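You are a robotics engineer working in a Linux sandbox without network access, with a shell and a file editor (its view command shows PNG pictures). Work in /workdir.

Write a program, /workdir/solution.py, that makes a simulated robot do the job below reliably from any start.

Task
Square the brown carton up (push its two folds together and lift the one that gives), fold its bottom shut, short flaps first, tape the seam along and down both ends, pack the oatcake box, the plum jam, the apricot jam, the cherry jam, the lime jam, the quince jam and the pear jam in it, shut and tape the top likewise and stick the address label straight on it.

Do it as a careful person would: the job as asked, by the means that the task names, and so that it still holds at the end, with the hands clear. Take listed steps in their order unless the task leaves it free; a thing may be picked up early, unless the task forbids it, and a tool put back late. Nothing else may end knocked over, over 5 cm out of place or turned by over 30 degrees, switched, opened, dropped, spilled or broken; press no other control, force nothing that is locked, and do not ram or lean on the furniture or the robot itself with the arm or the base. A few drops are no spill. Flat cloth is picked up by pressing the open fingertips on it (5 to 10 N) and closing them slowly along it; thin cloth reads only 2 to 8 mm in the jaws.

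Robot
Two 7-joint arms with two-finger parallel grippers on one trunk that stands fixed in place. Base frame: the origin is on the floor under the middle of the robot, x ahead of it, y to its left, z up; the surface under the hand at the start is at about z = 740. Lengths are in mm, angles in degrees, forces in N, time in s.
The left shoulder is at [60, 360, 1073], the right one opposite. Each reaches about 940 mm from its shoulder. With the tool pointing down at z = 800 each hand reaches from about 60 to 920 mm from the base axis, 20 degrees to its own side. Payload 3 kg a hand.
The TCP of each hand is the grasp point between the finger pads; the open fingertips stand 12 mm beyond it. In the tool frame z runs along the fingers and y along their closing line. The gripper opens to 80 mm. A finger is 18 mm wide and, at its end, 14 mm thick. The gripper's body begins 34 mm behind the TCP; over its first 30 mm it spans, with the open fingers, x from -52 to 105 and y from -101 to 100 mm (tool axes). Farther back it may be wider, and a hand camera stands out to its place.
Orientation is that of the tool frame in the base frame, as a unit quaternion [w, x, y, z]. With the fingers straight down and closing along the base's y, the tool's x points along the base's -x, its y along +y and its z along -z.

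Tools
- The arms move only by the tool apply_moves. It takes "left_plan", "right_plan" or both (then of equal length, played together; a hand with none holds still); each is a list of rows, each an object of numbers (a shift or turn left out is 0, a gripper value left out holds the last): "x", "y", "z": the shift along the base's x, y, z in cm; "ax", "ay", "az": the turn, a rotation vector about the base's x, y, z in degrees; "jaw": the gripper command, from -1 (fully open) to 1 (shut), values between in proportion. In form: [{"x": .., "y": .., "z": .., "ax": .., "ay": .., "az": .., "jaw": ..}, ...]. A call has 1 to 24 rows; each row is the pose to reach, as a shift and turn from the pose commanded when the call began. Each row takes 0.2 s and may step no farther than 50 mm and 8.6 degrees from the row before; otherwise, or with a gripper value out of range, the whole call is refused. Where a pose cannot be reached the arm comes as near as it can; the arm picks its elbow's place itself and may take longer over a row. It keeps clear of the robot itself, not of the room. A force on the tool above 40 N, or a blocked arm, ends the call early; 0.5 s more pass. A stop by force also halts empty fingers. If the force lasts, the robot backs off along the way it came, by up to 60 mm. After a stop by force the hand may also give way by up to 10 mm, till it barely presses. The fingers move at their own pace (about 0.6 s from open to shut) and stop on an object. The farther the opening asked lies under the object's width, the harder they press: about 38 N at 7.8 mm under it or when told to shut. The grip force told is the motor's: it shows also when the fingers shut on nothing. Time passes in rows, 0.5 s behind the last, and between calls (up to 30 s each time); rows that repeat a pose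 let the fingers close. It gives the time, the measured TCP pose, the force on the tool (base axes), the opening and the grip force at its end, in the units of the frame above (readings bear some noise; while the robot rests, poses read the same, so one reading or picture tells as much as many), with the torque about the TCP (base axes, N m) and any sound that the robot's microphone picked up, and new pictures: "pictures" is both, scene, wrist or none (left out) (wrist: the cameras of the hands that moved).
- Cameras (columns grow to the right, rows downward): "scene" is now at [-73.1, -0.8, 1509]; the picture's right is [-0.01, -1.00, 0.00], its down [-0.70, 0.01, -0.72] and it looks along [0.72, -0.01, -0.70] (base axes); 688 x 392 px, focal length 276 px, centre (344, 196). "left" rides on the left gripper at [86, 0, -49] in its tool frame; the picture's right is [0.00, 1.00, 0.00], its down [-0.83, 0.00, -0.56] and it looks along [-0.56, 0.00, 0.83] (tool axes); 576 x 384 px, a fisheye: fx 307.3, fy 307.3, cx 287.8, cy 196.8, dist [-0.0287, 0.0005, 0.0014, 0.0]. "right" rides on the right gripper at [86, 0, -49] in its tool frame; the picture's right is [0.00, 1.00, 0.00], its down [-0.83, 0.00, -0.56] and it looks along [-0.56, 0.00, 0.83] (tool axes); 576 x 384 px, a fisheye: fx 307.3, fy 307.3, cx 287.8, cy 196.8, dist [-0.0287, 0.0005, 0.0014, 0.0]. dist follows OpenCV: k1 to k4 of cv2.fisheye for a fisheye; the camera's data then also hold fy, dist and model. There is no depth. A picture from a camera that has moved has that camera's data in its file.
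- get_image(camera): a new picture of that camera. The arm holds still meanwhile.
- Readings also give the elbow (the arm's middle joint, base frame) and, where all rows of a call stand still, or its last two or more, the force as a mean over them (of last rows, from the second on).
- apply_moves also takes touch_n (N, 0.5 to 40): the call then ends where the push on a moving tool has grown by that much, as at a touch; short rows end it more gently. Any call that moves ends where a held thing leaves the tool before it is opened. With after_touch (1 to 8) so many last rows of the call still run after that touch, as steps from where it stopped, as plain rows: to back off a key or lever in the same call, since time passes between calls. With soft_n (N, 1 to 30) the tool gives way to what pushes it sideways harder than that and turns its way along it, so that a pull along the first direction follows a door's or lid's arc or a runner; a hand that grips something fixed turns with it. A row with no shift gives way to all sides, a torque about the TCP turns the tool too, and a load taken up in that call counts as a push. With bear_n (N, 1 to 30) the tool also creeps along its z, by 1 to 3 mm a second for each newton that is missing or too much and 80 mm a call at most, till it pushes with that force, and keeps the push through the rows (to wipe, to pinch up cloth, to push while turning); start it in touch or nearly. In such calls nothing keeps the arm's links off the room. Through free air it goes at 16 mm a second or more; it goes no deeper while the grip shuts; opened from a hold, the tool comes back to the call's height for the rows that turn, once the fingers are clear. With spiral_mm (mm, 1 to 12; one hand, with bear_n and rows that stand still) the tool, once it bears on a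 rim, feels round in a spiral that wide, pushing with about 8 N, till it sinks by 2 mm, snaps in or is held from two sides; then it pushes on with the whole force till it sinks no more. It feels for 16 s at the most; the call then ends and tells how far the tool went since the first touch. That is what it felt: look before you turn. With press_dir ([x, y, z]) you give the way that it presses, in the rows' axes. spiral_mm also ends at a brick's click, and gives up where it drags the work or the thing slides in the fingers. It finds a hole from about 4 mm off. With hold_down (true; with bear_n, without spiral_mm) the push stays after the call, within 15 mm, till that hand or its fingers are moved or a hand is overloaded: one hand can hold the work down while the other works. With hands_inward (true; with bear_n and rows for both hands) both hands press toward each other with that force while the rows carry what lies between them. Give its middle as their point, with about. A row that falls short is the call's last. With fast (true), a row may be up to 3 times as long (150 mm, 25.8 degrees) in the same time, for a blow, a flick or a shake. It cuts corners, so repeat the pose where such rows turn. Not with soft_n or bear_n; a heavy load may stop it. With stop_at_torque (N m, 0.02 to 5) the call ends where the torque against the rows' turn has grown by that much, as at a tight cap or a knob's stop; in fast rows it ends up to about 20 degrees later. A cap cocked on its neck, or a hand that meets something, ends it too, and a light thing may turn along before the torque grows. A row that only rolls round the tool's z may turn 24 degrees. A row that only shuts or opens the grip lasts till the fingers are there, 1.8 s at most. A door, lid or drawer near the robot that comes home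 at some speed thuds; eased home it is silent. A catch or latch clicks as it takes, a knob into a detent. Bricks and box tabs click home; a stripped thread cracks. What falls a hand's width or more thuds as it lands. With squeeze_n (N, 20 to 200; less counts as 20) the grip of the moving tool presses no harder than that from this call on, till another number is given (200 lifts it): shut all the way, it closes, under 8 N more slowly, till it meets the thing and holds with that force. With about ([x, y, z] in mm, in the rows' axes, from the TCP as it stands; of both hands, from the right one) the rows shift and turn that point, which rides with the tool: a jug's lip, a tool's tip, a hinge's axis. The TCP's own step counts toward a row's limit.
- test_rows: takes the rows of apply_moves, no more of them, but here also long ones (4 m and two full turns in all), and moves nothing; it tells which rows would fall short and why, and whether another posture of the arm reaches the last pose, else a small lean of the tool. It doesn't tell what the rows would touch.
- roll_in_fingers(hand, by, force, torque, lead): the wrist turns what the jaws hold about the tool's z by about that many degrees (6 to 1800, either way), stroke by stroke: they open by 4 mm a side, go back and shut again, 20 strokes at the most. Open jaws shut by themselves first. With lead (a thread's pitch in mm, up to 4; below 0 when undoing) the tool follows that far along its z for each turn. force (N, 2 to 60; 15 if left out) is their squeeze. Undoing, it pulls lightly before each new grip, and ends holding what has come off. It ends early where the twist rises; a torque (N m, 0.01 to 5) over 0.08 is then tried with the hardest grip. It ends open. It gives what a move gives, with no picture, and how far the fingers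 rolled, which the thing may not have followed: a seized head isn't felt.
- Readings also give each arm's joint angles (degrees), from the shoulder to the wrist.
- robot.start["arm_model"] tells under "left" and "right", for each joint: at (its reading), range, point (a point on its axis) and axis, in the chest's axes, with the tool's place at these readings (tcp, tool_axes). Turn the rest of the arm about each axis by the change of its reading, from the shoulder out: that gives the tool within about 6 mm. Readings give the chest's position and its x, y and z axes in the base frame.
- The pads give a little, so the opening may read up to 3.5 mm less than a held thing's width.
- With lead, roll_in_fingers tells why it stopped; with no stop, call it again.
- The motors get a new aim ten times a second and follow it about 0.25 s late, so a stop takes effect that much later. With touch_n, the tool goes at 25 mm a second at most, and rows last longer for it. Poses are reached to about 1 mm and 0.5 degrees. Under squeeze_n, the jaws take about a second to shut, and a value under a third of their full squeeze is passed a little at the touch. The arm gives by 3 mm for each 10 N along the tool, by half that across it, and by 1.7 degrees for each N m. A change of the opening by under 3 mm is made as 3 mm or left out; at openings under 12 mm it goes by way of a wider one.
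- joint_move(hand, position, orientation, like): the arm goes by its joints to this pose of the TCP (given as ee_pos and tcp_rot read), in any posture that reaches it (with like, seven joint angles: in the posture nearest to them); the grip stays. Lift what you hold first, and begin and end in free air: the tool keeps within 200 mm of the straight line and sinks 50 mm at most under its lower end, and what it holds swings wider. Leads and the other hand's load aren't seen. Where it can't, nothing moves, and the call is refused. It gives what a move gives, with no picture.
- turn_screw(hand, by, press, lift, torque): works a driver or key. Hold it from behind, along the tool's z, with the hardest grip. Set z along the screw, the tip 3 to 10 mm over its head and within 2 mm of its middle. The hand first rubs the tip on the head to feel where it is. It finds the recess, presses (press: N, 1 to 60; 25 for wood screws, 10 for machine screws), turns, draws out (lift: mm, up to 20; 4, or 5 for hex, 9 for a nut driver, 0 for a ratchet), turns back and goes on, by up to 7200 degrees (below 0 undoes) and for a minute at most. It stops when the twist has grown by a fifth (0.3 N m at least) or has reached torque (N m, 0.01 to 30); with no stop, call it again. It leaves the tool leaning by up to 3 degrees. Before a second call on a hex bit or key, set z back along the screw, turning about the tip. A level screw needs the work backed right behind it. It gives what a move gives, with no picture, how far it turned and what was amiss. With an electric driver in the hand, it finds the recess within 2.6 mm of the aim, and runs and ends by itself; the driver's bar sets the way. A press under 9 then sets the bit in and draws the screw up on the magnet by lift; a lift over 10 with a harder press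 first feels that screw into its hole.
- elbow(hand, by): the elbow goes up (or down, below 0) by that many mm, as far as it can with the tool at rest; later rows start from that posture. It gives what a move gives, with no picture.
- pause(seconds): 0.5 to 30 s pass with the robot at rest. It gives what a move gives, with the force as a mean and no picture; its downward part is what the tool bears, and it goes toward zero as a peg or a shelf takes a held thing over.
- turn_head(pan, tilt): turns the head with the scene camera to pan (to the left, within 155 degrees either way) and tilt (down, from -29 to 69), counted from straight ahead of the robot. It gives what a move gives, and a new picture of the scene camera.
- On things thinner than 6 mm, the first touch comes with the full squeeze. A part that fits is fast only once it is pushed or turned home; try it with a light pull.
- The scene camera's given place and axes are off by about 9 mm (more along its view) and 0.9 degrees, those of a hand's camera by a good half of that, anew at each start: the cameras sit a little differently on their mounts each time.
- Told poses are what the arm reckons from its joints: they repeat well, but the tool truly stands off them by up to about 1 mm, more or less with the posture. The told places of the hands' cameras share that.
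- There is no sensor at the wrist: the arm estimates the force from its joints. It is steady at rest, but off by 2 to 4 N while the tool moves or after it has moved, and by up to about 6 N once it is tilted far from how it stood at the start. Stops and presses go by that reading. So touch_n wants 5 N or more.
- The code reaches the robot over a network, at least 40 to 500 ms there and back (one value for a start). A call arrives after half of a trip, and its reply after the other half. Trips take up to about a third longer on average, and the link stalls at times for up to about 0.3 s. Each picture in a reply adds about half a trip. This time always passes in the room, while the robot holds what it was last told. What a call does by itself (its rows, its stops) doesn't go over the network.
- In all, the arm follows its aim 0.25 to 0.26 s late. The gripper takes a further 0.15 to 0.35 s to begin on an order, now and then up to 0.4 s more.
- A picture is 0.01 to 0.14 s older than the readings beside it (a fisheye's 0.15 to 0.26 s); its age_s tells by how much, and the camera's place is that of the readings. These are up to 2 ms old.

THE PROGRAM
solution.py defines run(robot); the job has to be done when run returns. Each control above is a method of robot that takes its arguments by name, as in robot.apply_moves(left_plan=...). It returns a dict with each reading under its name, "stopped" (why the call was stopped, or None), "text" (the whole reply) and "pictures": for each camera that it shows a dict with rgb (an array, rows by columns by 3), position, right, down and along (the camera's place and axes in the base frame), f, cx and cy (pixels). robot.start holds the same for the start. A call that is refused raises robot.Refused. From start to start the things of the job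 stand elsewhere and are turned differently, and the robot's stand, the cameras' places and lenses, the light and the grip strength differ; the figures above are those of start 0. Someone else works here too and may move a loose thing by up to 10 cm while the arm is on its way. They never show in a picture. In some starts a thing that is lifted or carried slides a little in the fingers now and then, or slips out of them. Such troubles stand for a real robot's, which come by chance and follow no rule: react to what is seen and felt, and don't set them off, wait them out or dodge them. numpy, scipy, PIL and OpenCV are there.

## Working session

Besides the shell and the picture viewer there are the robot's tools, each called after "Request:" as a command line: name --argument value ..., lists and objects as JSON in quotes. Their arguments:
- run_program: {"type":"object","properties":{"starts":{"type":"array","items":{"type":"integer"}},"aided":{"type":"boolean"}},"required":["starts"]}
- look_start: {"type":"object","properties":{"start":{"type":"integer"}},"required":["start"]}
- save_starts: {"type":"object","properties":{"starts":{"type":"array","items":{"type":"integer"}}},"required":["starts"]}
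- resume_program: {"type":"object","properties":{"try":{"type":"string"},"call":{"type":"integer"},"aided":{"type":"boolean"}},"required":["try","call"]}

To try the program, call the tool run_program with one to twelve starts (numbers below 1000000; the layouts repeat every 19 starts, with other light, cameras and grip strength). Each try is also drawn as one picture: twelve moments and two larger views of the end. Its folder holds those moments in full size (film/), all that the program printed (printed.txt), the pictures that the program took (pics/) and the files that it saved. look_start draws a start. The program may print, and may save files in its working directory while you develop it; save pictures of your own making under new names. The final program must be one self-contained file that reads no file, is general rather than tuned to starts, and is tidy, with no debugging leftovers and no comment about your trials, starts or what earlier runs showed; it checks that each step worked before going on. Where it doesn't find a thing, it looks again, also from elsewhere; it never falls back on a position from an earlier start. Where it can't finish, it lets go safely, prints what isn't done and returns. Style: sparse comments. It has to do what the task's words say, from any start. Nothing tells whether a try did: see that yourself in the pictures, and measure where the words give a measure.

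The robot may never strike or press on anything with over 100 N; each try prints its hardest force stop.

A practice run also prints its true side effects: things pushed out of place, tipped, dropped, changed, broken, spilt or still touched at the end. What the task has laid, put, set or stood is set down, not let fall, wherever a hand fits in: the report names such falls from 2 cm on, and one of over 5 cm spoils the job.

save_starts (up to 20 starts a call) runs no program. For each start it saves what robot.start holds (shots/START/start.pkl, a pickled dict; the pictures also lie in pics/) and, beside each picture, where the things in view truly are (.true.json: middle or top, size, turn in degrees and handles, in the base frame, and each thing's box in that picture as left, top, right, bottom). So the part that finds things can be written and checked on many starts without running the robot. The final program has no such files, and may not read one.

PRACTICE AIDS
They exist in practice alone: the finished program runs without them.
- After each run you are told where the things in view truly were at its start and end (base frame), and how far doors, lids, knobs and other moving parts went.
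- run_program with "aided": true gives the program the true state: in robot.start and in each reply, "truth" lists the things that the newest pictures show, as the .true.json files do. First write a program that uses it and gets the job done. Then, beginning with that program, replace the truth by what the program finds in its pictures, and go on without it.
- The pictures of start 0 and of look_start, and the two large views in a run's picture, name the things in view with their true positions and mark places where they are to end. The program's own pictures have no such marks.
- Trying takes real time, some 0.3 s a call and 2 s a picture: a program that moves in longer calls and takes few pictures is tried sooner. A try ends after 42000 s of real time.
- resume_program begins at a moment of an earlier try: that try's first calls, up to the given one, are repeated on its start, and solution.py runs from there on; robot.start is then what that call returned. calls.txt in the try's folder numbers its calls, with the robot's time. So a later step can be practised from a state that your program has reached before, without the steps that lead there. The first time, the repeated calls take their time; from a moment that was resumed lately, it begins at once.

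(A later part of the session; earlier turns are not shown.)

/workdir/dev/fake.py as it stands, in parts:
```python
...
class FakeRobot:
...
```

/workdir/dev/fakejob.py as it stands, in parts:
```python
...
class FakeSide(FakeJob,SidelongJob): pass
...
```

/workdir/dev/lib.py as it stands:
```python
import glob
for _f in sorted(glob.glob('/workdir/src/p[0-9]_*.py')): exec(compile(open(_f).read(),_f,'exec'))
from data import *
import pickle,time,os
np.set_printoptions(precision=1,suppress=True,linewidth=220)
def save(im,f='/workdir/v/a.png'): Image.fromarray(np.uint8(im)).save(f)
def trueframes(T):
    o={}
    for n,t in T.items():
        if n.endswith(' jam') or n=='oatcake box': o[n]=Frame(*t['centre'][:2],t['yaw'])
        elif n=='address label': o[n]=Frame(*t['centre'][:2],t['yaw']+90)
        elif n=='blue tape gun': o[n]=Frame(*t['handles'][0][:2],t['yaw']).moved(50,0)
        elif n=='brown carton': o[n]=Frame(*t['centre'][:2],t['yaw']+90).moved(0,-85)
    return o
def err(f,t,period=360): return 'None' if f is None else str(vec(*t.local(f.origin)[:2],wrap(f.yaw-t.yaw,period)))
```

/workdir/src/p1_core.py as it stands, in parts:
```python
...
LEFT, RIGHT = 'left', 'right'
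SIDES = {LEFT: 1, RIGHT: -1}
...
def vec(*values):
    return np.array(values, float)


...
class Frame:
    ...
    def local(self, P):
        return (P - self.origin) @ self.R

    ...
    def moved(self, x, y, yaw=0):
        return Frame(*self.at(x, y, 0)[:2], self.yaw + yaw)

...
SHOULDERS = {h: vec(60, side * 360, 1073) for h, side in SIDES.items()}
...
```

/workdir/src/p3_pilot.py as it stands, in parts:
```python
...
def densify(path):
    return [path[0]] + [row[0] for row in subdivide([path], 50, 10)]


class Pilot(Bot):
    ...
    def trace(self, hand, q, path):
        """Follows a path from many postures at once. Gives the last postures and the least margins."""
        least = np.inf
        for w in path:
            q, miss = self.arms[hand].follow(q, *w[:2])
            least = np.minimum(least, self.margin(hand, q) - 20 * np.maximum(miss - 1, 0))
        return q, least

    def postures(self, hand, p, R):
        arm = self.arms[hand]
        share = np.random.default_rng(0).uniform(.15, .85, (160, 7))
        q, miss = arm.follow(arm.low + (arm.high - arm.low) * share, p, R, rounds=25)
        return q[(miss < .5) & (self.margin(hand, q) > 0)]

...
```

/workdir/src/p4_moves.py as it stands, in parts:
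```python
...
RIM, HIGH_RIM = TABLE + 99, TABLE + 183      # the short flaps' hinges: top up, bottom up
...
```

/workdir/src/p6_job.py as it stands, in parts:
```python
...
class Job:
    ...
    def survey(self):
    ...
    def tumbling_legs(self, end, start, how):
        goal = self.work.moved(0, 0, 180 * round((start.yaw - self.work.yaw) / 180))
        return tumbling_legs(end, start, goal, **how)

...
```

```bash
cd /workdir; python3 dev/lg.py 135_start62 | tail -70 | cut -c1-220; cat src/dbg.py; cat src/go.sh src/mk.sh
```

```text
0 STEP 0 looking round wall 0
20 THINGS [('oatca', 322, 628, 107), ('label', 444, 737, 40), ('tape ', 932, 256, 35), ('flat ', 646, 500, 39), ('cherr', 254, 767, 0), ('quinc', 806, 29, 0), ('plum ', 409, 362, 0), ('apric', 289, 508, 0), ('lime ', 708
20 STEP 1 bringing the tape gun near wall 30
25 refind tape gun True  moved 1.1 err [ 0.1  1.8 -0.2]
29 refind apricot jam True  moved 1.0 err [ 2.1 -0.1  0. ]
42 refind lime jam True  moved 1.8 err [0.4 0.7 0. ]
57 refind quince jam True  moved 1.9 err [0.1 1.7 0. ]
72 REFIND lime jam False  moved 0.0 err [-0.1 -0.5  0. ]
77 refind tape gun True  moved 0.3 err [0.4 1.6 0. ]
89 refind tape gun True  moved 2.3 err [-0.2  1.8 -0.6]
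89 STEP 2 turning the flat carton wall 186
93 refind plum jam True  moved 2.5 err [-0.4  1.   0. ]
109 refind pear jam True  moved 1.4 err [-1.9  0.   0. ]
125 REFIND lime jam False  moved 0.0 err [-0.1 -0.5  0. ]
141 CARTON lying 2 guess (598.2, 247.4, 39.3) [0] got (617.1, 273.7, 37.1) [6] 0.81 true (618.0, 277.5, 37.4) [2] [2.0]
158 CARTON lying 2 guess (598.2, 247.4, 97.1) [0] got (618.5, 234.5, 57.9) [2] 0.81 true (620.0, 235.5, 58.1) [2] [2.0]
174 CARTON lying 2 guess (598.2, 247.4, 117.9) [0] got (614.5, 228.4, 70.5) [2] 0.81 true (461.4, 155.7, -20.4) [2] [2.0]
190 CARTON lying 2 guess (598.2, 247.4, 130.5) [0] got (611.6, 227.3, 79.9) [2] 0.82 true (473.8, 131.2, -11.0) [2] [2.0]
206 CARTON lying 2 guess (598.2, 247.4, 139.9) [0] got (611.9, 239.1, 137.1) [24] 0.4 true (487.3, 111.1, -1.7) [2] [2.0]
210 CARTON lying 2 guess (598.2, 247.4, 139.9) [0] got (606.2, 236.5, 139.9) [30] 0.43 true (487.3, 111.1, -1.7) [2] [2.0]
214 CARTON lying 2 guess (598.2, 247.4, 139.9) [0] got (603.7, 239.1, 139.6) [36] 0.45
214 FAIL turn_round:2095>inspect:1405 Trouble('the carton is not as it should be')
# ---- development only
import json, sys, time, pickle, traceback, os
np.set_printoptions(precision=1,suppress=True,linewidth=220)
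class Spy:
    def __init__(s,r,n=0): s.r=r; s.start=r.start; s.Refused=r.Refused; s.n=n; s.tag=''; s.truth={}; s.T={}; s.log=open('log.jsonl','w')
    def say(s,*a):
        s.log.write(json.dumps(dict(call='say',n=s.n,tag=s.tag,text=' '.join(map(str,a))))+'\n'); s.log.flush()
    def __getattr__(s,name):
        f=getattr(s.r,name)
        def call(**k):
            try: out=f(**k)
            except s.Refused as e: s.say('REFUSED',name,e,*(np.round(k[a]) for a in ('position','like') if a in k)); raise
            s.n+=1
            rec={a:v for a,v in out.items() if a not in('pictures','text')}; rec.update(n=s.n,call=name,tag=s.tag)
            fr=[x for x in traceback.extract_stack()[:-1] if x.filename.endswith('solution.py')]
            rec['where']='>'.join(f'{x.name}:{x.lineno}' for x in fr if x.name not in('run','<lambda>','send','<module>','<listcomp>','drive'))
            note=' / '.join(l for l in out['text'].split('\n') if l.strip() and not l.startswith(('time_s','left_','right_','chest','head','truth','stops so far','picture')) and 'joints allow' not in l)
            rec['note']=note
            if name=='get_image':
                s.truth[k['camera']]={t['name']:t for t in out.get('truth') or []}; s.T.update(s.truth[k['camera']]); p=out['pictures'][k['camera']]
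                rec['camera']=k['camera']; rec['pic']={a:v for a,v in p.items() if a!='rgb'}
                rec['file']=f"p{s.n:03d}_{k['camera']}.png"; cv2.imwrite(rec['file'],np.asarray(p['rgb'])[...,::-1]); rec['note']=''
            else: rec.pop('truth',None)
            s.log.write(json.dumps(rec,default=lambda a:np.asarray(a).tolist())+'\n'); s.log.flush()
            return out
        return call
def oracle(T,shape,angles,old):
    C={k[13:]:v for k,v in T.items() if k.startswith('brown carton')}
    ang=[C[k]['now'] if 'back' not in k else 180-C[k]['now'] for k in ('left wall','right wall','back wall') if k in C]
    W={k:vec(*C[k]['centre']) for k in ('left wall','right wall') if k in C}
    if len(W)==2: c=(W['left wall']+W['right wall'])/2; f=Frame(*c[:2],bearing(W['left wall']-W['right wall'])-90)
    else:
        k=next(iter(W)); ax=[C[n]['axis'] for n in C if n.endswith('flap') and n.startswith(('left','right'))]
        yaw=wrap(bearing(ax[0]),180) if ax else old.yaw
        f=Frame(*W[k][:2],yaw).moved(0,-122 if k[0]=='l' else 122)
    if shape is lying: return f,ang[:1],ang[:1]
    part=' bottom flap' if shape is BOTTOM_UP else ' top flap'
    names=('left','right')+(('back','front') if shape is BOTTOM_UP else ('front','back'))
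    return f,[C[n+part]['now'] if n+part in C else a for n,a in zip(names,angles)],ang[:1]
ORACLE=False
def trueframe(T,thing):
    n={'label':'address label','tape gun':'blue tape gun','flat carton':'brown carton'}.get(thing.name,thing.name)
    if n not in T: return None
    t=T[n]
    if thing.kind is LABEL: return Frame(*t['centre'][:2],t['yaw']+90)
    if thing.kind is GUN: return Frame(*t['handles'][0][:2],t['yaw']).moved(50,0)
    if thing.kind is FLAT: return Frame(*t['centre'][:2],t['yaw']+90).moved(0,-85)
    return Frame(*t['centre'][:2],t['yaw'])
class DevJob(Job):
    def steps(s):
        a=super().steps(); return a if s.flap<0 else a[:1]+(('making room',lambda:s.make_room(s.squaring_zone(0,s.best_slide(0)))),)+a[1:]
    def refind(s,thing,views,*a,**k):
        old=thing.frame; ok=Job.refind(s,thing,views,*a,**k); t=trueframe(s.robot.T,thing); f=thing.frame
        e=None if t is None else vec(*t.local(f.origin)[:2],0 if thing.kind is JAR else wrap(f.yaw-t.yaw,180))
        s.robot.say('REFIND' if not ok or f.distance(old)>5 or e is not None and abs(e).max()>2.5 else 'refind',thing.name,ok,'LYING'*(thing.kind is FALLEN_BOX),'moved',round(f.distance(old),1),'err',e); return ok
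    def find_fallen(s,jar,views):
        ok=Job.find_fallen(s,jar,views); t=s.robot.T.get(jar.name); f=jar.frame
        s.robot.say('FALLEN',jar.name,ok,(round(f.x),round(f.y),round(f.yaw)),'true',t and t['centre'],'scores',[round(x[0],2) for x in FALLEN_JAR.search(views,f,200,200,2)]); return ok
    def fit_carton(s,shape,angles,choices=()):
        r=s.robot; T={}
        for h in SIDES: T.update(r.truth.get(h,{}))
        try: tr=oracle(T,shape,angles,s.carton.frame) if T else None
        except Exception: tr=None
        got=Job.fit_carton(s,shape,angles,choices)
        d=lambda f:(round(f.x,1),round(f.y,1),round(f.yaw,1))
        r.say('CARTON',{lying:'lying',TOP_UP:'top',BOTTOM_UP:'bottom'}[shape],2,'guess',d(s.carton.frame),[round(a) for a in angles],'got',d(got[0]),[round(a) for a in got[1]],round(float(got[2]),2),*(('true',d(tr[0]),[round(a) for a in tr[1]],tr[2]) if tr else ()))
        return got
class DevSide(DevJob,SidelongJob): pass
def freeze(job):
    K={JAR:'JAR',BOX:'BOX',FALLEN_BOX:'FALLEN_BOX',FALLEN_JAR:'FALLEN_JAR',LABEL:'LABEL',GUN:'GUN',FLAT:'FLAT'}
    class P(pickle.Pickler):
        def persistent_id(s,o):
            if isinstance(o,Kind): return K[o]
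            if o is job.robot: return 'robot'
            if isinstance(o,type) and o.__name__ in globals() and globals()[o.__name__] is o and o.__module__!='numpy' and not o.__module__.startswith('scipy'): return o.__name__
    import io; f=io.BytesIO(); st=job.bot.state; job.bot.state=None; job.views=[]; P(f).dump(job); job.bot.state=st; return f.getvalue()
def thaw(data,robot):
    class U(pickle.Unpickler):
        def persistent_load(s,k): return robot if k=='robot' else globals()[k]
    import io; job=U(io.BytesIO(data)).load(); job.bot.state=robot.start; return job
def drive(robot,first=0,last=99,state=None,n=0):
    r=Spy(robot,n); job=(DevSide if find_bench(robot)[0].local(SHOULDERS[RIGHT])[0] < -620 else DevJob)(r) if state is None else thaw(state,r); t0=time.time()
    for i,(name,step) in enumerate(job.steps()):
        if not first<=i<=last: continue
        r.tag=name; r.say('STEP',i,name,'wall',round(time.time()-t0))
        if i: open(f'state{i}_{r.n}.pkl','wb').write(freeze(job))
        try: step()
        except Exception as e:
            w='>'.join(f'{x.name}:{x.lineno}' for x in traceback.extract_tb(e.__traceback__)[1:])
            print('FAIL',i,name,r.n,w,repr(e)[:300]); r.say('FAIL',w,repr(e)); 
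            for h in SIDES: r.get_image(camera=h)
            return job
        if i==0: r.say('THINGS',[(t.name[:5],round(t.frame.x),round(t.frame.y),round(t.frame.yaw)) for t in job.bot.things],'table',round(job.bot.table.x),round(job.bot.table.y),round(job.bot.table.yaw,1),job.bot.half_width)
    open(f'state{i+1 if last==99 else last+1}_{r.n}.pkl','wb').write(freeze(job))
    print('done',r.n,round(time.time()-t0)); return job
_travel=Pilot.travel
def travel(s,paths,frame=BASE,*a,**k):
    _travel(s,paths,frame,*a,**k)
    for h,p in paths.items():
        m=s.margin_along(h,[frame.pose(*w) for w in p])
        if m<10 and hasattr(s.robot,'say'): s.robot.say('MARGIN',h,round(m),'>'.join(x.name for x in traceback.extract_stack()[-4:-1]))
Pilot.travel=travel
#!/bin/bash
# go.sh ORACLE first last [run]   builds the dev solution; with a run, embeds that run's state for the first step
cd /workdir/src
python3 - "$@" <<'P' > /tmp/x_run.py
import sys,glob,base64
o,first,last=sys.argv[1:4]; print('ORACLE =',bool(int(o)))
if len(sys.argv)>4:
    f=glob.glob(f'/workdir/runs/{sys.argv[4]}/state{first}_*.pkl')[0]; n=int(f[:-4].split('_')[-1]); print('resume at call',n,file=sys.stderr)
    print(f'import base64\ndef run(robot): drive(robot,{first},{last},base64.b64decode({base64.b64encode(open(f,"rb").read())!r}),{n})')
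else: print(f'def run(robot): drive(robot,{first},{last})')
P
./mk.sh dbg.py $EXTRA /tmp/x_run.py
#!/bin/bash
cd /workdir/src; cat p[0-9]_*.py "$@" > /workdir/solution.py; python3 -m py_compile /workdir/solution.py
```

```bash
cd /workdir; ls runs/135_start62 | head -80; python3 dev/lg.py 135_start62 142 210 | cut -c1-250 | head -90
```

```text
calls.txt
film
film.png
log.jsonl
p003_left.png
p004_right.png
p007_left.png
p008_right.png
p011_left.png
p012_right.png
p015_left.png
p016_right.png
p019_left.png
p020_right.png
p025_left.png
p029_left.png
p042_left.png
p057_left.png
p071_left.png
p072_right.png
p077_left.png
p089_left.png
p093_left.png
p109_left.png
p124_left.png
p125_right.png
p140_left.png
p141_right.png
p157_left.png
p158_right.png
p173_left.png
p174_right.png
p189_left.png
p190_right.png
p205_left.png
p206_right.png
p209_left.png
p210_right.png
p213_left.png
p214_right.png
p215_left.png
p216_right.png
pics
printed.txt
solution.py
state1_20.pkl
state2_89.pkl
142 apply travel:2218>travel:797>play:249 l[440 441 1030]F[1 -1 0]w80 r[483 -192 1080]F[1 3 0]w80 
143 apply travel:2218>travel:797>play:249 l[618 274 783]F[0 -1 1]w80 r[483 -191 1080]F[2 0 0]w80 
144 apply press:301>shift:279>play:249 l[617 274 779]F[-2 0 0]w80 r[483 -191 1080]F[2 0 0]w80 
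145 apply press:301>shift:279>play:249 l[617 274 775]F[0 -1 0]w80 r[483 -191 1080]F[2 0 0]w80 
146 apply press:301>shift:279>play:249 l[617 274 771]F[1 -1 1]w80 r[483 -191 1080]F[1 0 0]w80 
147 apply press:301>shift:279>play:249 l[618 273 767]F[0 -1 1]w80 r[483 -191 1080]F[1 0 0]w80 
148 apply press:301>shift:279>play:249 l[618 273 766]F[-2 0 7]w80 r[483 -191 1080]F[1 0 0]w80 
149 apply press:301>shift:279>play:249 l[618 273 766]F[-4 0 12]w80 r[483 -191 1080]F[1 0 0]w80 
150 apply turn_round:2092>play:249 l[609 260 765]F[0 1 10]w80 r[483 -191 1080]F[1 2 0]w80 
151 apply turn_round:2092>play:249 l[600 248 765]F[-2 0 11]w80 r[483 -191 1080]F[2 2 -1]w80 
152 apply turn_round:2094>shift:279>play:249 l[599 247 801]F[0 0 0]w80 r[483 -191 1080]F[2 2 -1]w80 
153 apply travel:796>glide:827>play:249 l[598 247 840]F[1 -1 0]w80 r[483 -191 1080]F[2 2 -1]w80 
154 apply travel:2218>travel:797>play:249 l[682 269 942]F[0 0 0]w80 r[350 217 1030]F[1 1 -1]w80 
155 apply travel:2218>travel:797>play:249 l[752 287 1030]F[0 0 -1]w80 r[350 217 1030]F[2 2 -1]w80 
156 pause inspect:1400>look:1296>rest:269 l[752 287 1030]F[0 0 -1]w80 r[350 217 1030]F[2 2 -1]w80 
157 get_i turn_round:2095>inspect:1400>look:1297  
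158 get_i turn_round:2095>inspect:1400>look:1297  
158 CARTON lying 2 guess (598.2, 247.4, 97.1) [0] got (618.5, 234.5, 57.9) [2] 0.81 true (620.0, 235.5, 58.1) [2] [2.0]
159 apply travel:2218>travel:797>play:249 l[752 288 1030]F[0 0 1]w80 r[483 -191 1080]F[0 2 -1]w80 
160 apply travel:2218>travel:797>play:249 l[619 234 784]F[-1 0 1]w80 r[483 -191 1080]F[0 1 0]w80 
161 apply press:301>shift:279>play:249 l[619 235 780]F[0 -1 1]w80 r[483 -191 1080]F[1 2 0]w80 
162 apply press:301>shift:279>play:249 l[619 235 776]F[1 1 1]w80 r[483 -191 1080]F[1 2 0]w80 
163 apply press:301>shift:279>play:249 l[619 235 772]F[1 0 0]w80 r[483 -191 1080]F[1 1 0]w80 
164 apply press:301>shift:279>play:249 l[619 235 767]F[-1 0 1]w80 r[483 -191 1080]F[1 2 0]w80 
165 apply press:301>shift:279>play:249 l[619 235 765]F[-2 -1 5]w80 r[483 -191 1080]F[1 1 0]w80 
166 apply press:301>shift:279>play:249 l[619 235 765]F[-6 0 13]w80 r[483 -191 1080]F[1 2 0]w80 
167 apply turn_round:2092>play:249 l[610 242 765]F[1 0 10]w80 r[483 -191 1080]F[0 2 0]w80 
168 apply turn_round:2092>play:249 l[600 246 765]F[1 -1 10]w80 r[483 -191 1080]F[0 2 0]w80 
169 apply turn_round:2094>shift:279>play:249 l[598 248 800]F[1 -1 0]w80 r[483 -191 1080]F[0 2 0]w80 
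170 apply travel:796>glide:827>play:249 l[598 248 840]F[1 -1 -1]w80 r[483 -191 1080]F[0 2 0]w80 
171 apply travel:2218>travel:797>play:249 l[766 364 1030]F[0 0 1]w80 r[377 130 1030]F[2 2 0]w80 
172 pause inspect:1400>look:1296>rest:269 l[766 364 1030]F[0 0 1]w80 r[377 130 1030]F[2 2 0]w80 
173 get_i turn_round:2095>inspect:1400>look:1297  
174 get_i turn_round:2095>inspect:1400>look:1297  
174 CARTON lying 2 guess (598.2, 247.4, 117.9) [0] got (614.5, 228.4, 70.5) [2] 0.81 true (461.4, 155.7, -20.4) [2] [2.0]
175 apply travel:2218>travel:797>play:249 l[766 364 1030]F[1 0 0]w80 r[483 -191 1080]F[0 2 -1]w80 
176 apply travel:2218>travel:797>play:249 l[615 229 784]F[1 -1 1]w80 r[483 -191 1080]F[-1 2 -1]w80 
177 apply press:301>shift:279>play:249 l[615 229 779]F[1 0 1]w80 r[483 -191 1080]F[0 2 -1]w80 
178 apply press:301>shift:279>play:249 l[615 230 776]F[1 0 1]w80 r[483 -191 1080]F[0 2 -1]w80 
179 apply press:301>shift:279>play:249 l[615 229 771]F[0 0 0]w80 r[483 -191 1080]F[0 2 -1]w80 
180 apply press:301>shift:279>play:249 l[615 229 767]F[0 0 1]w80 r[483 -191 1080]F[0 2 -1]w80 
181 apply press:301>shift:279>play:249 l[615 229 765]F[-2 1 5]w80 r[483 -191 1080]F[0 2 -1]w80 
182 apply press:301>shift:279>play:249 l[615 229 765]F[-4 2 12]w80 r[483 -191 1080]F[0 2 -1]w80 
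183 apply turn_round:2092>play:249 l[608 238 765]F[-1 -2 14]w80 r[483 -191 1080]F[0 2 0]w80 
184 apply turn_round:2092>play:249 l[600 247 765]F[1 -1 10]w80 r[483 -191 1080]F[2 2 0]w80 
185 apply turn_round:2094>shift:279>play:249 l[598 248 800]F[-1 0 1]w80 r[483 -191 1080]F[2 2 0]w80 
186 apply travel:796>glide:827>play:249 l[598 248 840]F[1 -1 0]w80 r[483 -191 1080]F[2 1 0]w80 
187 apply travel:2218>travel:797>play:249 l[766 409 1030]F[1 0 0]w80 r[409 85 1030]F[1 2 0]w80 
188 pause inspect:1400>look:1296>rest:269 l[766 409 1031]F[1 0 0]w80 r[409 85 1030]F[1 2 0]w80 
189 get_i turn_round:2095>inspect:1400>look:1297  
190 get_i turn_round:2095>inspect:1400>look:1297  
190 CARTON lying 2 guess (598.2, 247.4, 130.5) [0] got (611.6, 227.3, 79.9) [2] 0.82 true (473.8, 131.2, -11.0) [2] [2.0]
191 apply travel:2218>travel:797>play:249 l[766 409 1031]F[1 0 0]w80 r[483 -191 1080]F[1 2 -2]w80 
192 apply travel:2218>travel:797>play:249 l[612 227 782]F[0 -2 2]w80 r[483 -191 1080]F[2 3 1]w80 
193 apply press:301>shift:279>play:249 l[612 227 778]F[0 -1 0]w80 r[483 -191 1080]F[2 3 1]w80 
194 apply press:301>shift:279>play:249 l[612 227 775]F[0 0 0]w80 r[483 -191 1080]F[2 3 0]w80 
195 apply press:301>shift:279>play:249 l[612 227 771]F[0 0 0]w80 r[483 -191 1080]F[2 3 0]w80 
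196 apply press:301>shift:279>play:249 l[612 226 767]F[0 0 0]w80 r[483 -191 1080]F[2 3 1]w80 
197 apply press:301>shift:279>play:249 l[612 226 765]F[-3 0 6]w80 r[483 -191 1080]F[2 3 1]w80 
198 apply press:301>shift:279>play:249 l[612 226 765]F[-4 -1 12]w80 r[483 -191 1080]F[2 3 1]w80 
199 apply turn_round:2092>play:249 l[607 237 765]F[0 -1 12]w80 r[483 -191 1080]F[2 2 -1]w80 
200 apply turn_round:2092>play:249 l[601 246 766]F[2 -2 13]w80 r[483 -191 1080]F[1 2 -1]w80 
201 apply turn_round:2094>shift:279>play:249 l[598 247 800]F[0 -1 0]w80 r[483 -191 1080]F[1 2 0]w80 
202 apply travel:796>glide:827>play:249 l[598 247 839]F[1 0 0]w80 r[483 -190 1080]F[0 2 1]w80 
203 apply travel:2218>travel:797>play:249 l[760 439 1029]F[0 0 0]w80 r[436 57 1030]F[2 2 -1]w80 
204 pause inspect:1400>look:1296>rest:269 l[760 438 1029]F[0 0 0]w80 r[436 56 1030]F[2 2 -1]w80 
205 get_i turn_round:2095>inspect:1400>look:1297  
206 get_i turn_round:2095>inspect:1400>look:1297  
206 CARTON lying 2 guess (598.2, 247.4, 139.9) [0] got (611.9, 239.1, 137.1) [24] 0.4 true (487.3, 111.1, -1.7) [2] [2.0]
207 apply travel:2218>travel:797>play:249 l[738 436 1121]F[1 0 1]w80 r[438 56 1120]F[2 0 0]w80 
208 pause inspect:1400>look:1296>rest:269 l[738 436 1120]F[2 0 1]w80 r[438 56 1120]F[2 1 0]w80 
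209 get_i turn_round:2095>inspect:1400>look:1297  
210 get_i turn_round:2095>inspect:1400>look:1297  
210 CARTON lying 2 guess (598.2, 247.4, 139.9) [0] got (606.2, 236.5, 139.9) [30] 0.43 true (487.3, 111.1, -1.7) [2] [2.0]
```

```bash
cd /workdir; cat dev/t122.py dev/t125.py dev/sheet.py dev/lg.py; cat src/x_slide.py
```

```text
from fake import *
from multiprocessing import Pool
r=FakeRobot(5); job=FakeSide(r); r.job=job; job.n=5; job.survey(); b=job.bot
b.things=[]
print(b.arms[RIGHT].low,b.arms[RIGHT].high)
def best(hand,path):
    path=densify(path); Q=b.postures(hand,*path[0][:2])
    if not len(Q): return -99
    return b.trace(hand,Q,path)[1].max()
def ev(a):
    depth,roll,dip=a; o=[]
    for rim in HIGH_RIM,RIM:
        z=rim-depth
        for f,g in (job.work,job.taping),(job.taping,job.work):
            o.append(best(RIGHT,sum(tumbling_legs(-1,f,g,z,z,(roll,roll),(dip,dip),z),[])))
    p,R,_=clasp(-1,job.work,z,roll,dip); P=job.work.local(p+hand_points(72)@R.T)
    fz=np.sort(P[len(BODY):,2])
    cl=[]
    for ang in 30,44,60:
      Q=TOP_UP([87,87,ang,ang]); u=np.linspace(0,1,30); S=np.concatenate([(q[0]+u[:,None,None]*(q[1]-q[0])+u[None,:,None]*(q[3]-q[0])).reshape(-1,3) for q in Q])
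      B=P[:len(BODY)]; B=np.concatenate([np.linspace(a_,b_,5) for a_ in B for b_ in B if norm(a_-b_)<60])
      from scipy.spatial import cKDTree
      cl.append(cKDTree(S).query(B)[0].min())
    return a,np.round(cl),np.round(o),'low%.0f'%(P[:,2].min()-TABLE),'in%.0f'%(P[:len(BODY),1].max()+122),'tipz',np.round(P[len(BODY):][[0,10]][:,2]-RIM)
with Pool(2) as p:
    for o in p.imap(ev,list(product((24,30),(30,36,42),(33,35,37,40)))): print(*o,flush=True)
from fake import *
r=FakeRobot(5); job=FakeSide(r); r.job=job; job.n=5; job.survey(); b=job.bot
b.things=[]; T=b.table; N=T.moved(0,T.local(SHOULDERS[RIGHT])[1])
def best(hand,path):
    path=densify(path); Q=b.postures(hand,*path[0][:2])
    if not len(Q): return -99
    return round(b.trace(hand,Q,path)[1].max())
depth,roll,dip=job.sliding; z=RIM-depth
for x,l,yaw in (72,100,-2),(92,100,-2),(95,100,-3),(100,100,-5),(100,60,-5),(100,130,-5),(105,100,-7),(110,100,-10):
    f=N.moved(x,l,yaw); over=-T.local(f.points(np.array([(i*89,j*124,0) for i in(-1,1) for j in (-1,1)])))[:,0].min()
    print((x,l,yaw),'overhang %.0f'%over,'slide',[best(h,sum(tumbling_legs(s,job.taping,f,z,z,(roll,roll),(dip,dip),z),[])) for h,s in SIDES.items()],
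      'pin',best(RIGHT,[f.pose(*w) for w in sum(pinning_legs(-1,-1),[])]),'lay',best(LEFT,[f.pose(*w) for w in sum(labelling_legs(1,-1,job.label_hold),[])]))
for x,l,yaw in (68,10,-2),(68,10,-5),(60,10,-2),(68,30,-2),(72,10,0):
  f=N.moved(x,l,yaw)
  print((x,l,yaw),'hold',[best(LEFT,[f.pose(*w) for w in sum(hold_legs(1,rim),[])]) for rim in (HIGH_RIM,RIM)])
import sys
from PIL import Image,ImageDraw
# sheet.py cols scale files...
cols=int(sys.argv[1]); sc=float(sys.argv[2]); ims=[]
for f in sys.argv[3:]:
    f,*c=f.split('@'); f=sorted(__import__('glob').glob(f))[-1]; a=Image.open(f).convert('RGB')
    if c: a=a.crop(tuple(map(int,c[0].split(','))))
    a=a.resize((int(a.width*sc),int(a.height*sc)),Image.LANCZOS); ImageDraw.Draw(a).text((3,3),f.split('/')[-1],fill=(255,255,0)); ims.append(a)
w=max(a.width for a in ims);h=max(a.height for a in ims)
W=Image.new('RGB',(w*min(cols,len(ims)),h*((len(ims)+cols-1)//cols)))
for i,a in enumerate(ims): W.paste(a,((i%cols)*w,(i//cols)*h))
W.save('/workdir/v/a.png')
import sys,json,glob,numpy as np
np.set_printoptions(precision=0,suppress=True,linewidth=220)
# lg.py run [from to]  : says and notes; with a range all calls
runs=sorted(glob.glob('/workdir/runs/'+sys.argv[1]+'*')); rng=list(map(int,sys.argv[2:4])) if len(sys.argv)>3 else None
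pat=sys.argv[2] if len(sys.argv)==3 else None
import re
I=lambda v:'['+' '.join('%d'%round(x) for x in v)+']'
for run in runs:
  if len(runs)>1: print('==',run.split('/')[-1])
  for l in open(run+'/log.jsonl'):
    r=json.loads(l); o=None
    if rng and not rng[0]<=r['n']<=rng[1]: continue
    note=re.sub(r'\(the readings.*?\)|; the commanded pose.*?(/|$)|stopped in ','',r.get('note','')).replace('the force on the tool ','')
    w='>'.join(r.get('where','').split('>')[-3:])
    if r['call']=='say': o=f"{r['n']} {r['text']}"
    elif rng:
        o=f"{r['n']} {r['call'][:5]} {w} "+('' if r['call']=='get_image' else ' '.join(f"{h[0]}{I(r[h+'_ee_pos'])}F{I(r[h+'_contact_force'])}w{r[h+'_gripper_width']:.0f}" for h in ('left','right')))+' '+note[:200]
    elif note and not re.fullmatch(r'(heard: (rip|snap|, )+|row \d+ \(\w+ hand\): changed by as much as was asked| / )+',note): o=f"{r['n']} {w} {note[:220]}"
    if o and (not pat or re.search(pat,o)): print(o)
def drive(robot,first,last,state=None,n=0):
    r=Spy(robot,n); job=thaw(state,r); bot=job.bot; job.steps()[5][1](); T=bot.table
    def where(tag):
        r.get_image(camera=LEFT); r.get_image(camera=RIGHT); tr={**r.truth[LEFT],**r.truth[RIGHT]}
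        f=oracle(tr,BOTTOM_UP,HALF_SHUT,job.carton.frame)[0]; f=Frame(f.x,f.y,wrap(f.yaw,180,30)); mid=(bot.pose(LEFT)[0]+bot.pose(RIGHT)[0])/2
        z=[tr[k]['centre'][2] for k in tr if k.endswith(' wall')]
        print(tag,'carton',T.local(f.origin)[:2],round(f.yaw-T.yaw,1),'hands',f.local(mid)[:2],round(bearing(bot.pose(LEFT)[0]-bot.pose(RIGHT)[0])-90-f.yaw,1),bot.force(LEFT)@f.R,bot.force(RIGHT)@f.R,z); return f
    def slide(goal,lift,pieces):
        frame=job.carton.frame; depth,roll,dip=job.sliding; z=HIGH_RIM-depth; job.work=goal
        how=dict(low=z,high=z,rolls=(roll,roll),dips=(dip,dip),carry=z+lift)
        over,near,meet,carry,release,away=job.begin(job.tumbling_legs,frame,how,frame=BASE)
        bot.play(over,step=30); bot.play(near,step=10); bot.play(meet,step=4)
        bot.play({h:[clasp(e,frame,z,roll,dip)] for h,e in job.ends().items()},step=3,rest=2)
        for part in np.array_split(np.arange(14),pieces):
            bot.play({h:[carry[h][i] for i in part] for h in SIDES},step=14,degrees=6)
        bot.play(release,step=3); bot.play(away); job.carton.frame=where('away')
    w,t=job.work,job.taping
    m=Frame(w.x,w.y,t.yaw)
    for g in m,t,m,w,m,t: slide(g,0,1); job.stand_at({h:((0,e*250,TABLE+360),crosswise(e,14)) for h,e in job.ends().items()},job.carton.frame)
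```

```bash
cd /workdir; python3 dev/sheet.py 2 1 runs/135_start62/p189_left.png runs/135_start62/p190_right.png runs/135_start62/p213_left.png runs/135_start62/p214_right.png
```

```text
(no output)
```

View /workdir/v/a.png

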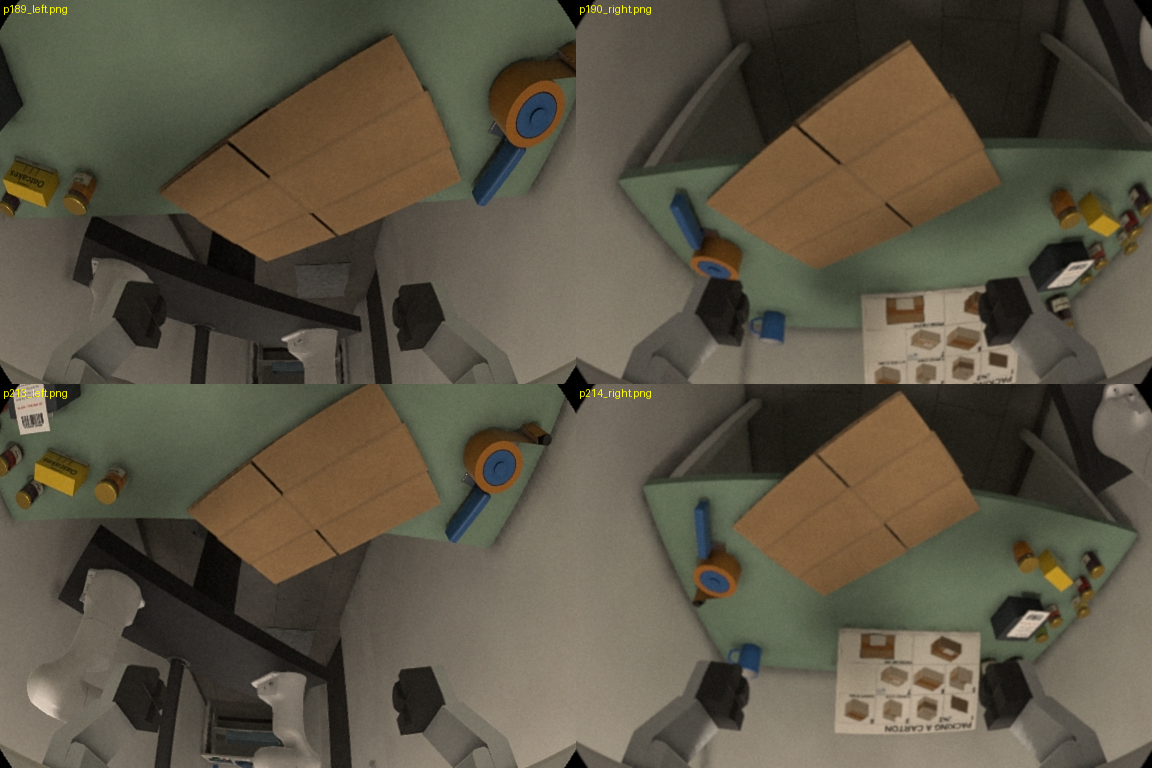

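```bash
cd /workdir/dev; cat > t126.py <<'E'
from fake import *
from multiprocessing import Pool
r=FakeRobot(5); job=FakeSide(r); r.job=job; job.n=5; job.survey(); b=job.bot
b.things=[]; T=b.table; N=T.moved(0,T.local(SHOULDERS[RIGHT])[1])
print('N',N.x,N.y,N.yaw)
for f in (628.3,212.5,45.8),(628.6,206.7,48.0),(635.4,213.1,46.7): print(N.local(vec(*f[:2],0)),f[2]-N.yaw)
def best(hand,path):
    path=densify(path); Q=b.postures(hand,*path[0][:2])
    if not len(Q): return -99
    return round(b.trace(hand,Q,path)[1].max())
def ev(a):
    depth,roll,dip=a; o=[]
    for rim in HIGH_RIM,RIM:
      z=rim-depth
      for x,l,yaw in (68,10,-2),(72,4,-2),(72,4,2),(70,0,4),(72,4,-6):
        f=N.moved(x,l,yaw)
        o.append([best(h,sum(tumbling_legs(s,f,job.work,z,z,(roll,roll),(dip,dip),z),[])) for h,s in SIDES.items()])
    return a,o
with Pool(2) as p:
    for o in p.imap(ev,[(30,36,35),(30,36,38),(30,36,42),(30,45,35),(30,25,35)]): print(*o,flush=True)
E
OMP_NUM_THREADS=1 python3 t126.py; cd ..; python3 dev/lg.py 135_start5 466 480 | cut -c1-250; python3 - <<'E'
import json
for l in open('/workdir/runs/135_start5/log.jsonl'):
    r=json.loads(l)
    if r['n'] in (475,478) and 'left_joint angles' in r: print(r['n'],r['left_joint angles'],r['right_joint angles'])
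E
```

```text
N 584.7048101735057 157.42922391526218 44.6
[69.7  8.6  0. ] 1.1999999999999957
[65.9  4.3  0. ] 3.3999999999999986
[75.2  4.   0. ] 2.1000000000000014
(30, 36, 35) [[49, 15], [49, 9], [24, -99], [9, -99], [60, 16], [37, 15], [36, 4], [14, -99], [0, -99], [56, 16]]
(30, 36, 38) [[40, 22], [40, 16], [14, -99], [-8, -99], [62, 25], [26, 22], [25, 16], [3, -99], [-153, -99], [47, 25]]
(30, 36, 42) [[26, 33], [27, 27], [0, 8], [-8, -99], [53, 36], [14, 33], [14, 27], [-76, -15], [-273, -99], [35, 36]]
(30, 45, 35) [[25, 15], [25, 9], [1, -99], [-220, -99], [48, 18], [23, 15], [22, 9], [1, -204], [-160, -99], [43, 18]]
(30, 25, 35) [[55, -99], [59, -99], [57, -99], [45, -99], [60, 14], [57, -99], [60, -99], [42, -99], [29, -99], [63, 14]]
466 apply pick:1459>take:1466>play:249 l[298 516 1249]F[0 -3 1]w80 r[727 -38 799]F[0 -2 0]w56 
467 apply take:1467>feel:289>play:249 l[298 516 1248]F[-1 -3 1]w80 r[727 -37 769]F[1 -1 0]w56 
468 apply take:1467>grip:283>play:249 l[298 516 1248]F[0 -3 1]w80 r[727 -37 769]F[1 -1 0]w22 
469 apply take:1476>shift:279>play:249 l[298 516 1248]F[0 -3 1]w80 r[727 -37 769]F[-1 -1 0]w22 
470 apply handle:1547>errand:1665>play:249 l[298 516 1248]F[-1 -3 1]w80 r[818 21 769]F[-2 -1 3]w22 
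471 apply let_go:1498>grip:283>play:249 l[298 516 1248]F[-1 -3 1]w80 r[819 22 769]F[0 -1 2]w36 
472 apply let_go:1501>shift:279>play:249 l[298 516 1248]F[-1 -3 1]w80 r[819 22 799]F[0 -1 1]w36 
473 apply let_go:1502>shift:279>play:249 l[298 516 1248]F[1 -3 0]w80 r[818 22 861]F[0 -1 -1]w36 
474 apply travel:2218>travel:797>play:249 l[458 405 1036]F[0 0 1]w80 r[713 -11 1037]F[-2 -2 -1]w80 
475 pause inspect:1400>look:1296>rest:269 l[458 405 1036]F[0 0 1]w80 r[713 -11 1037]F[-2 -2 0]w80 
476 get_i tape:1836>inspect:1400>look:1297  
477 get_i tape:1836>inspect:1400>look:1297  
477 CARTON bottom 2 guess (625.4, 218.4, 42.0) [90, 90, 90, 90] got (628.3, 212.5, 45.8) [68, 90, 90, 90] 0.71 true (628.0, 213.5, -133.8) [90, 90, 90, 90] [89.9]
478 apply travel:2218>travel:797>play:249 l[458 405 1037]F[0 -1 1]w80 r[483 -191 1080]F[-1 0 0]w80 
478 FAIL <lambda>:2007>tape:2106>align:1828>tumble:1780>begin:1720>travel:2218>travel:795>set_out:811>require:36 NoWay('no safe way for the arm')
479 get_i   
480 get_i   
475 [4.1, -28.0, -14.3, 154.0, 7.0, 45.8, -61.6] [7.3, 45.6, 29.7, 60.6, -6.8, 81.2, -101.1]
478 [4.1, -28.1, -14.2, 154.0, 7.0, 45.9, -61.5] [0.3, -17.2, 20.2, 134.8, 6.8, 61.6, 16.4]
```

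```bash
cd /workdir/dev; cat fake.py
```

```text
# offline kinematic dry run of the whole job on a saved layout
from lib import *
import sys,traceback
class Refused(Exception): pass
class FakeRobot:
    Refused=Refused
    def __init__(s,n):
        s.start=pickle.load(open(f'/workdir/shots/{n}/start.pkl','rb')); s.st={k:v for k,v in s.start.items() if k!='pictures'}
        ch=vec(*s.start['chest position']); s.arms={h:Arm(s.start['arm_model'][h],ch) for h in SIDES}
        s.q={h:vec(*s.st[h+'_joint angles'])[None] for h in SIDES}; s.aim={}
        for h in SIDES:
            w,x,y,z=s.st[h+'_tcp_rot']; s.aim[h]=vec(*s.st[h+'_ee_pos']),Rotation.from_quat([x,y,z,w]).as_matrix()
        s.t=0; s.n=0; s.job=None; s.minw={h:0 for h in SIDES}; s.warn=[]
    def out(s,text=''):
        for h in SIDES:
            p,R=s.aim[h]; x,y,z,w=Rotation.from_matrix(R).as_quat()
            s.st[h+'_ee_pos']=list(p); s.st[h+'_tcp_rot']=[w,x,y,z]; s.st[h+'_joint angles']=list(s.q[h][0])
        s.st['left_contact_force']=[0,15,9]; s.st['right_contact_force']=[0,-15,0]
        s.n+=1; return {**s.st,'text':text,'stopped':None,'pictures':{}}
    def where(s): return '>'.join(f'{x.name}:{x.lineno}' for x in traceback.extract_stack() if ('p6_' in x.filename or x.name=='travel' and 'p3_' in x.filename) and x.name not in('<lambda>','<genexpr>','handle','errand','begin'))
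    def apply_moves(s,left_plan=None,right_plan=None,**o):
        text=''; plans={h:p for h,p in ((LEFT,left_plan),(RIGHT,right_plan)) if p}; base=dict(s.aim); n=len(next(iter(plans.values()))); assert 1<=n<=24
        for i in range(n):
            for h,plan in plans.items():
                r=plan[i]; p=base[h][0]+10*vec(r['x'],r['y'],r['z']); R=turn(vec(r['ax'],r['ay'],r['az']))@base[h][1]
                assert norm(p-s.aim[h][0])<50.01 and norm(rotvec(R@s.aim[h][1].T))<8.61,'row too long'
                s.q[h],miss=s.arms[h].follow(s.q[h],p,R,4); s.aim[h]=p,R
                if miss[0]>8: s.warn.append(f'miss {miss[0]:.0f} {h} {s.where()}')
                m=s.job.bot.margin(h,s.q[h])[0]
                if m<0: s.warn.append(f'links {m:.0f} {why(s.job.bot,h,s.q[h][0],None)[0]} {h} {s.where()}')
                s.st[h+'_gripper_width']=max(40*(1-r['jaw']),s.minw[h] if r['jaw']>.99 else 0)
            P={h:s.aim[h][0]+hand_points(s.st[h+'_gripper_width'])@s.aim[h][1].T for h in SIDES}
            d=np.linalg.norm(P[LEFT][:,None]-P[RIGHT],axis=2).min()
            if d<12: s.warn.append(f'hands {d:.0f} {s.where()}')
            g=arms_gap(s.arms,{h:s.q[h][0] for h in SIDES},s.job.bot.load[RIGHT]) if os.environ.get('A') else (99,)
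            if g[0]<0 and g[1:]!=(7,7): s.warn.append(f'arms {g[0]:.0f} seg{g[1]}{g[2]} {s.where()}')
            for h in plans:
                for t in s.job.bot.things:
                    if t is not s.job.carton and t is not s.target and t.gap(P[h]).min()<3: s.warn.append(f'near {t.name} {t.gap(P[h]).min():.0f} {h} {s.where()}')
        s.t+=.2*n+.8; return s.out(text)
    def joint_move(s,hand,position,orientation,like):
        if norm(s.aim[hand][0]-position)>330: s.warn.append(f'longJM {norm(s.aim[hand][0]-position):.0f} {hand} {s.where()}')
        w,x,y,z=orientation; s.aim[hand]=vec(*position),Rotation.from_quat([x,y,z,w]).as_matrix()
        s.q[hand],_=s.arms[hand].follow(vec(*like)[None],*s.aim[hand],10); s.t+=5; s.jm=getattr(s,'jm',0)+1; return s.out()
    def elbow(s,hand,by): s.warn.append('elbow '+s.where()); return s.out()
    def pause(s,seconds): s.t+=seconds; return s.out()
    target=None
def layout(n):
    T={}
    for f in glob.glob(f'/workdir/shots/{n}/pics/*.true.json'):
        for t in json.load(open(f))['things']: T[t['name']]=t
    return T
exec(open('/workdir/dev/fakejob.py').read())
def dry(n,last=99):
    r=FakeRobot(n); job=(FakeSide if n==5 else FakeJob)(r); r.job=job; job.n=n; res=[]
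    for i,(name,step) in enumerate(job.steps()):
        if i>last: break
        t=time.time()
        try: step()
        except Exception as e:
            res.append(f"FAIL {name} {'>'.join(f'{x.name}:{x.lineno}' for x in traceback.extract_tb(e.__traceback__)[1:])} {e}"); break
    seen={}
    for w in [w for w in r.warn if not(w.startswith('hands') and int(w.split()[1])>=5)]: k=' '.join(x for x in w.split() if not x.lstrip('-').isdigit()); num=lambda w:next((int(x) for x in w.split() if x.lstrip('-').isdigit()),0)*(-1 if w.startswith('miss') else 1); seen[k]=min(seen.get(k,w),w,key=num)
    return f"{n}: t={r.t:.0f} calls={r.n} jm={getattr(r,'jm',0)} moved={getattr(job,'puts',0)} "+'\n    '.join(res+list(seen.values())[:int(os.environ.get('N',8))])
if __name__=='__main__':
    from multiprocessing import Pool
    ns=list(map(int,sys.argv[1:])) or range(19)
    with Pool(min(len(ns),os.cpu_count())) as p:
        for o in p.imap(dry,ns): print(o,flush=True)
```

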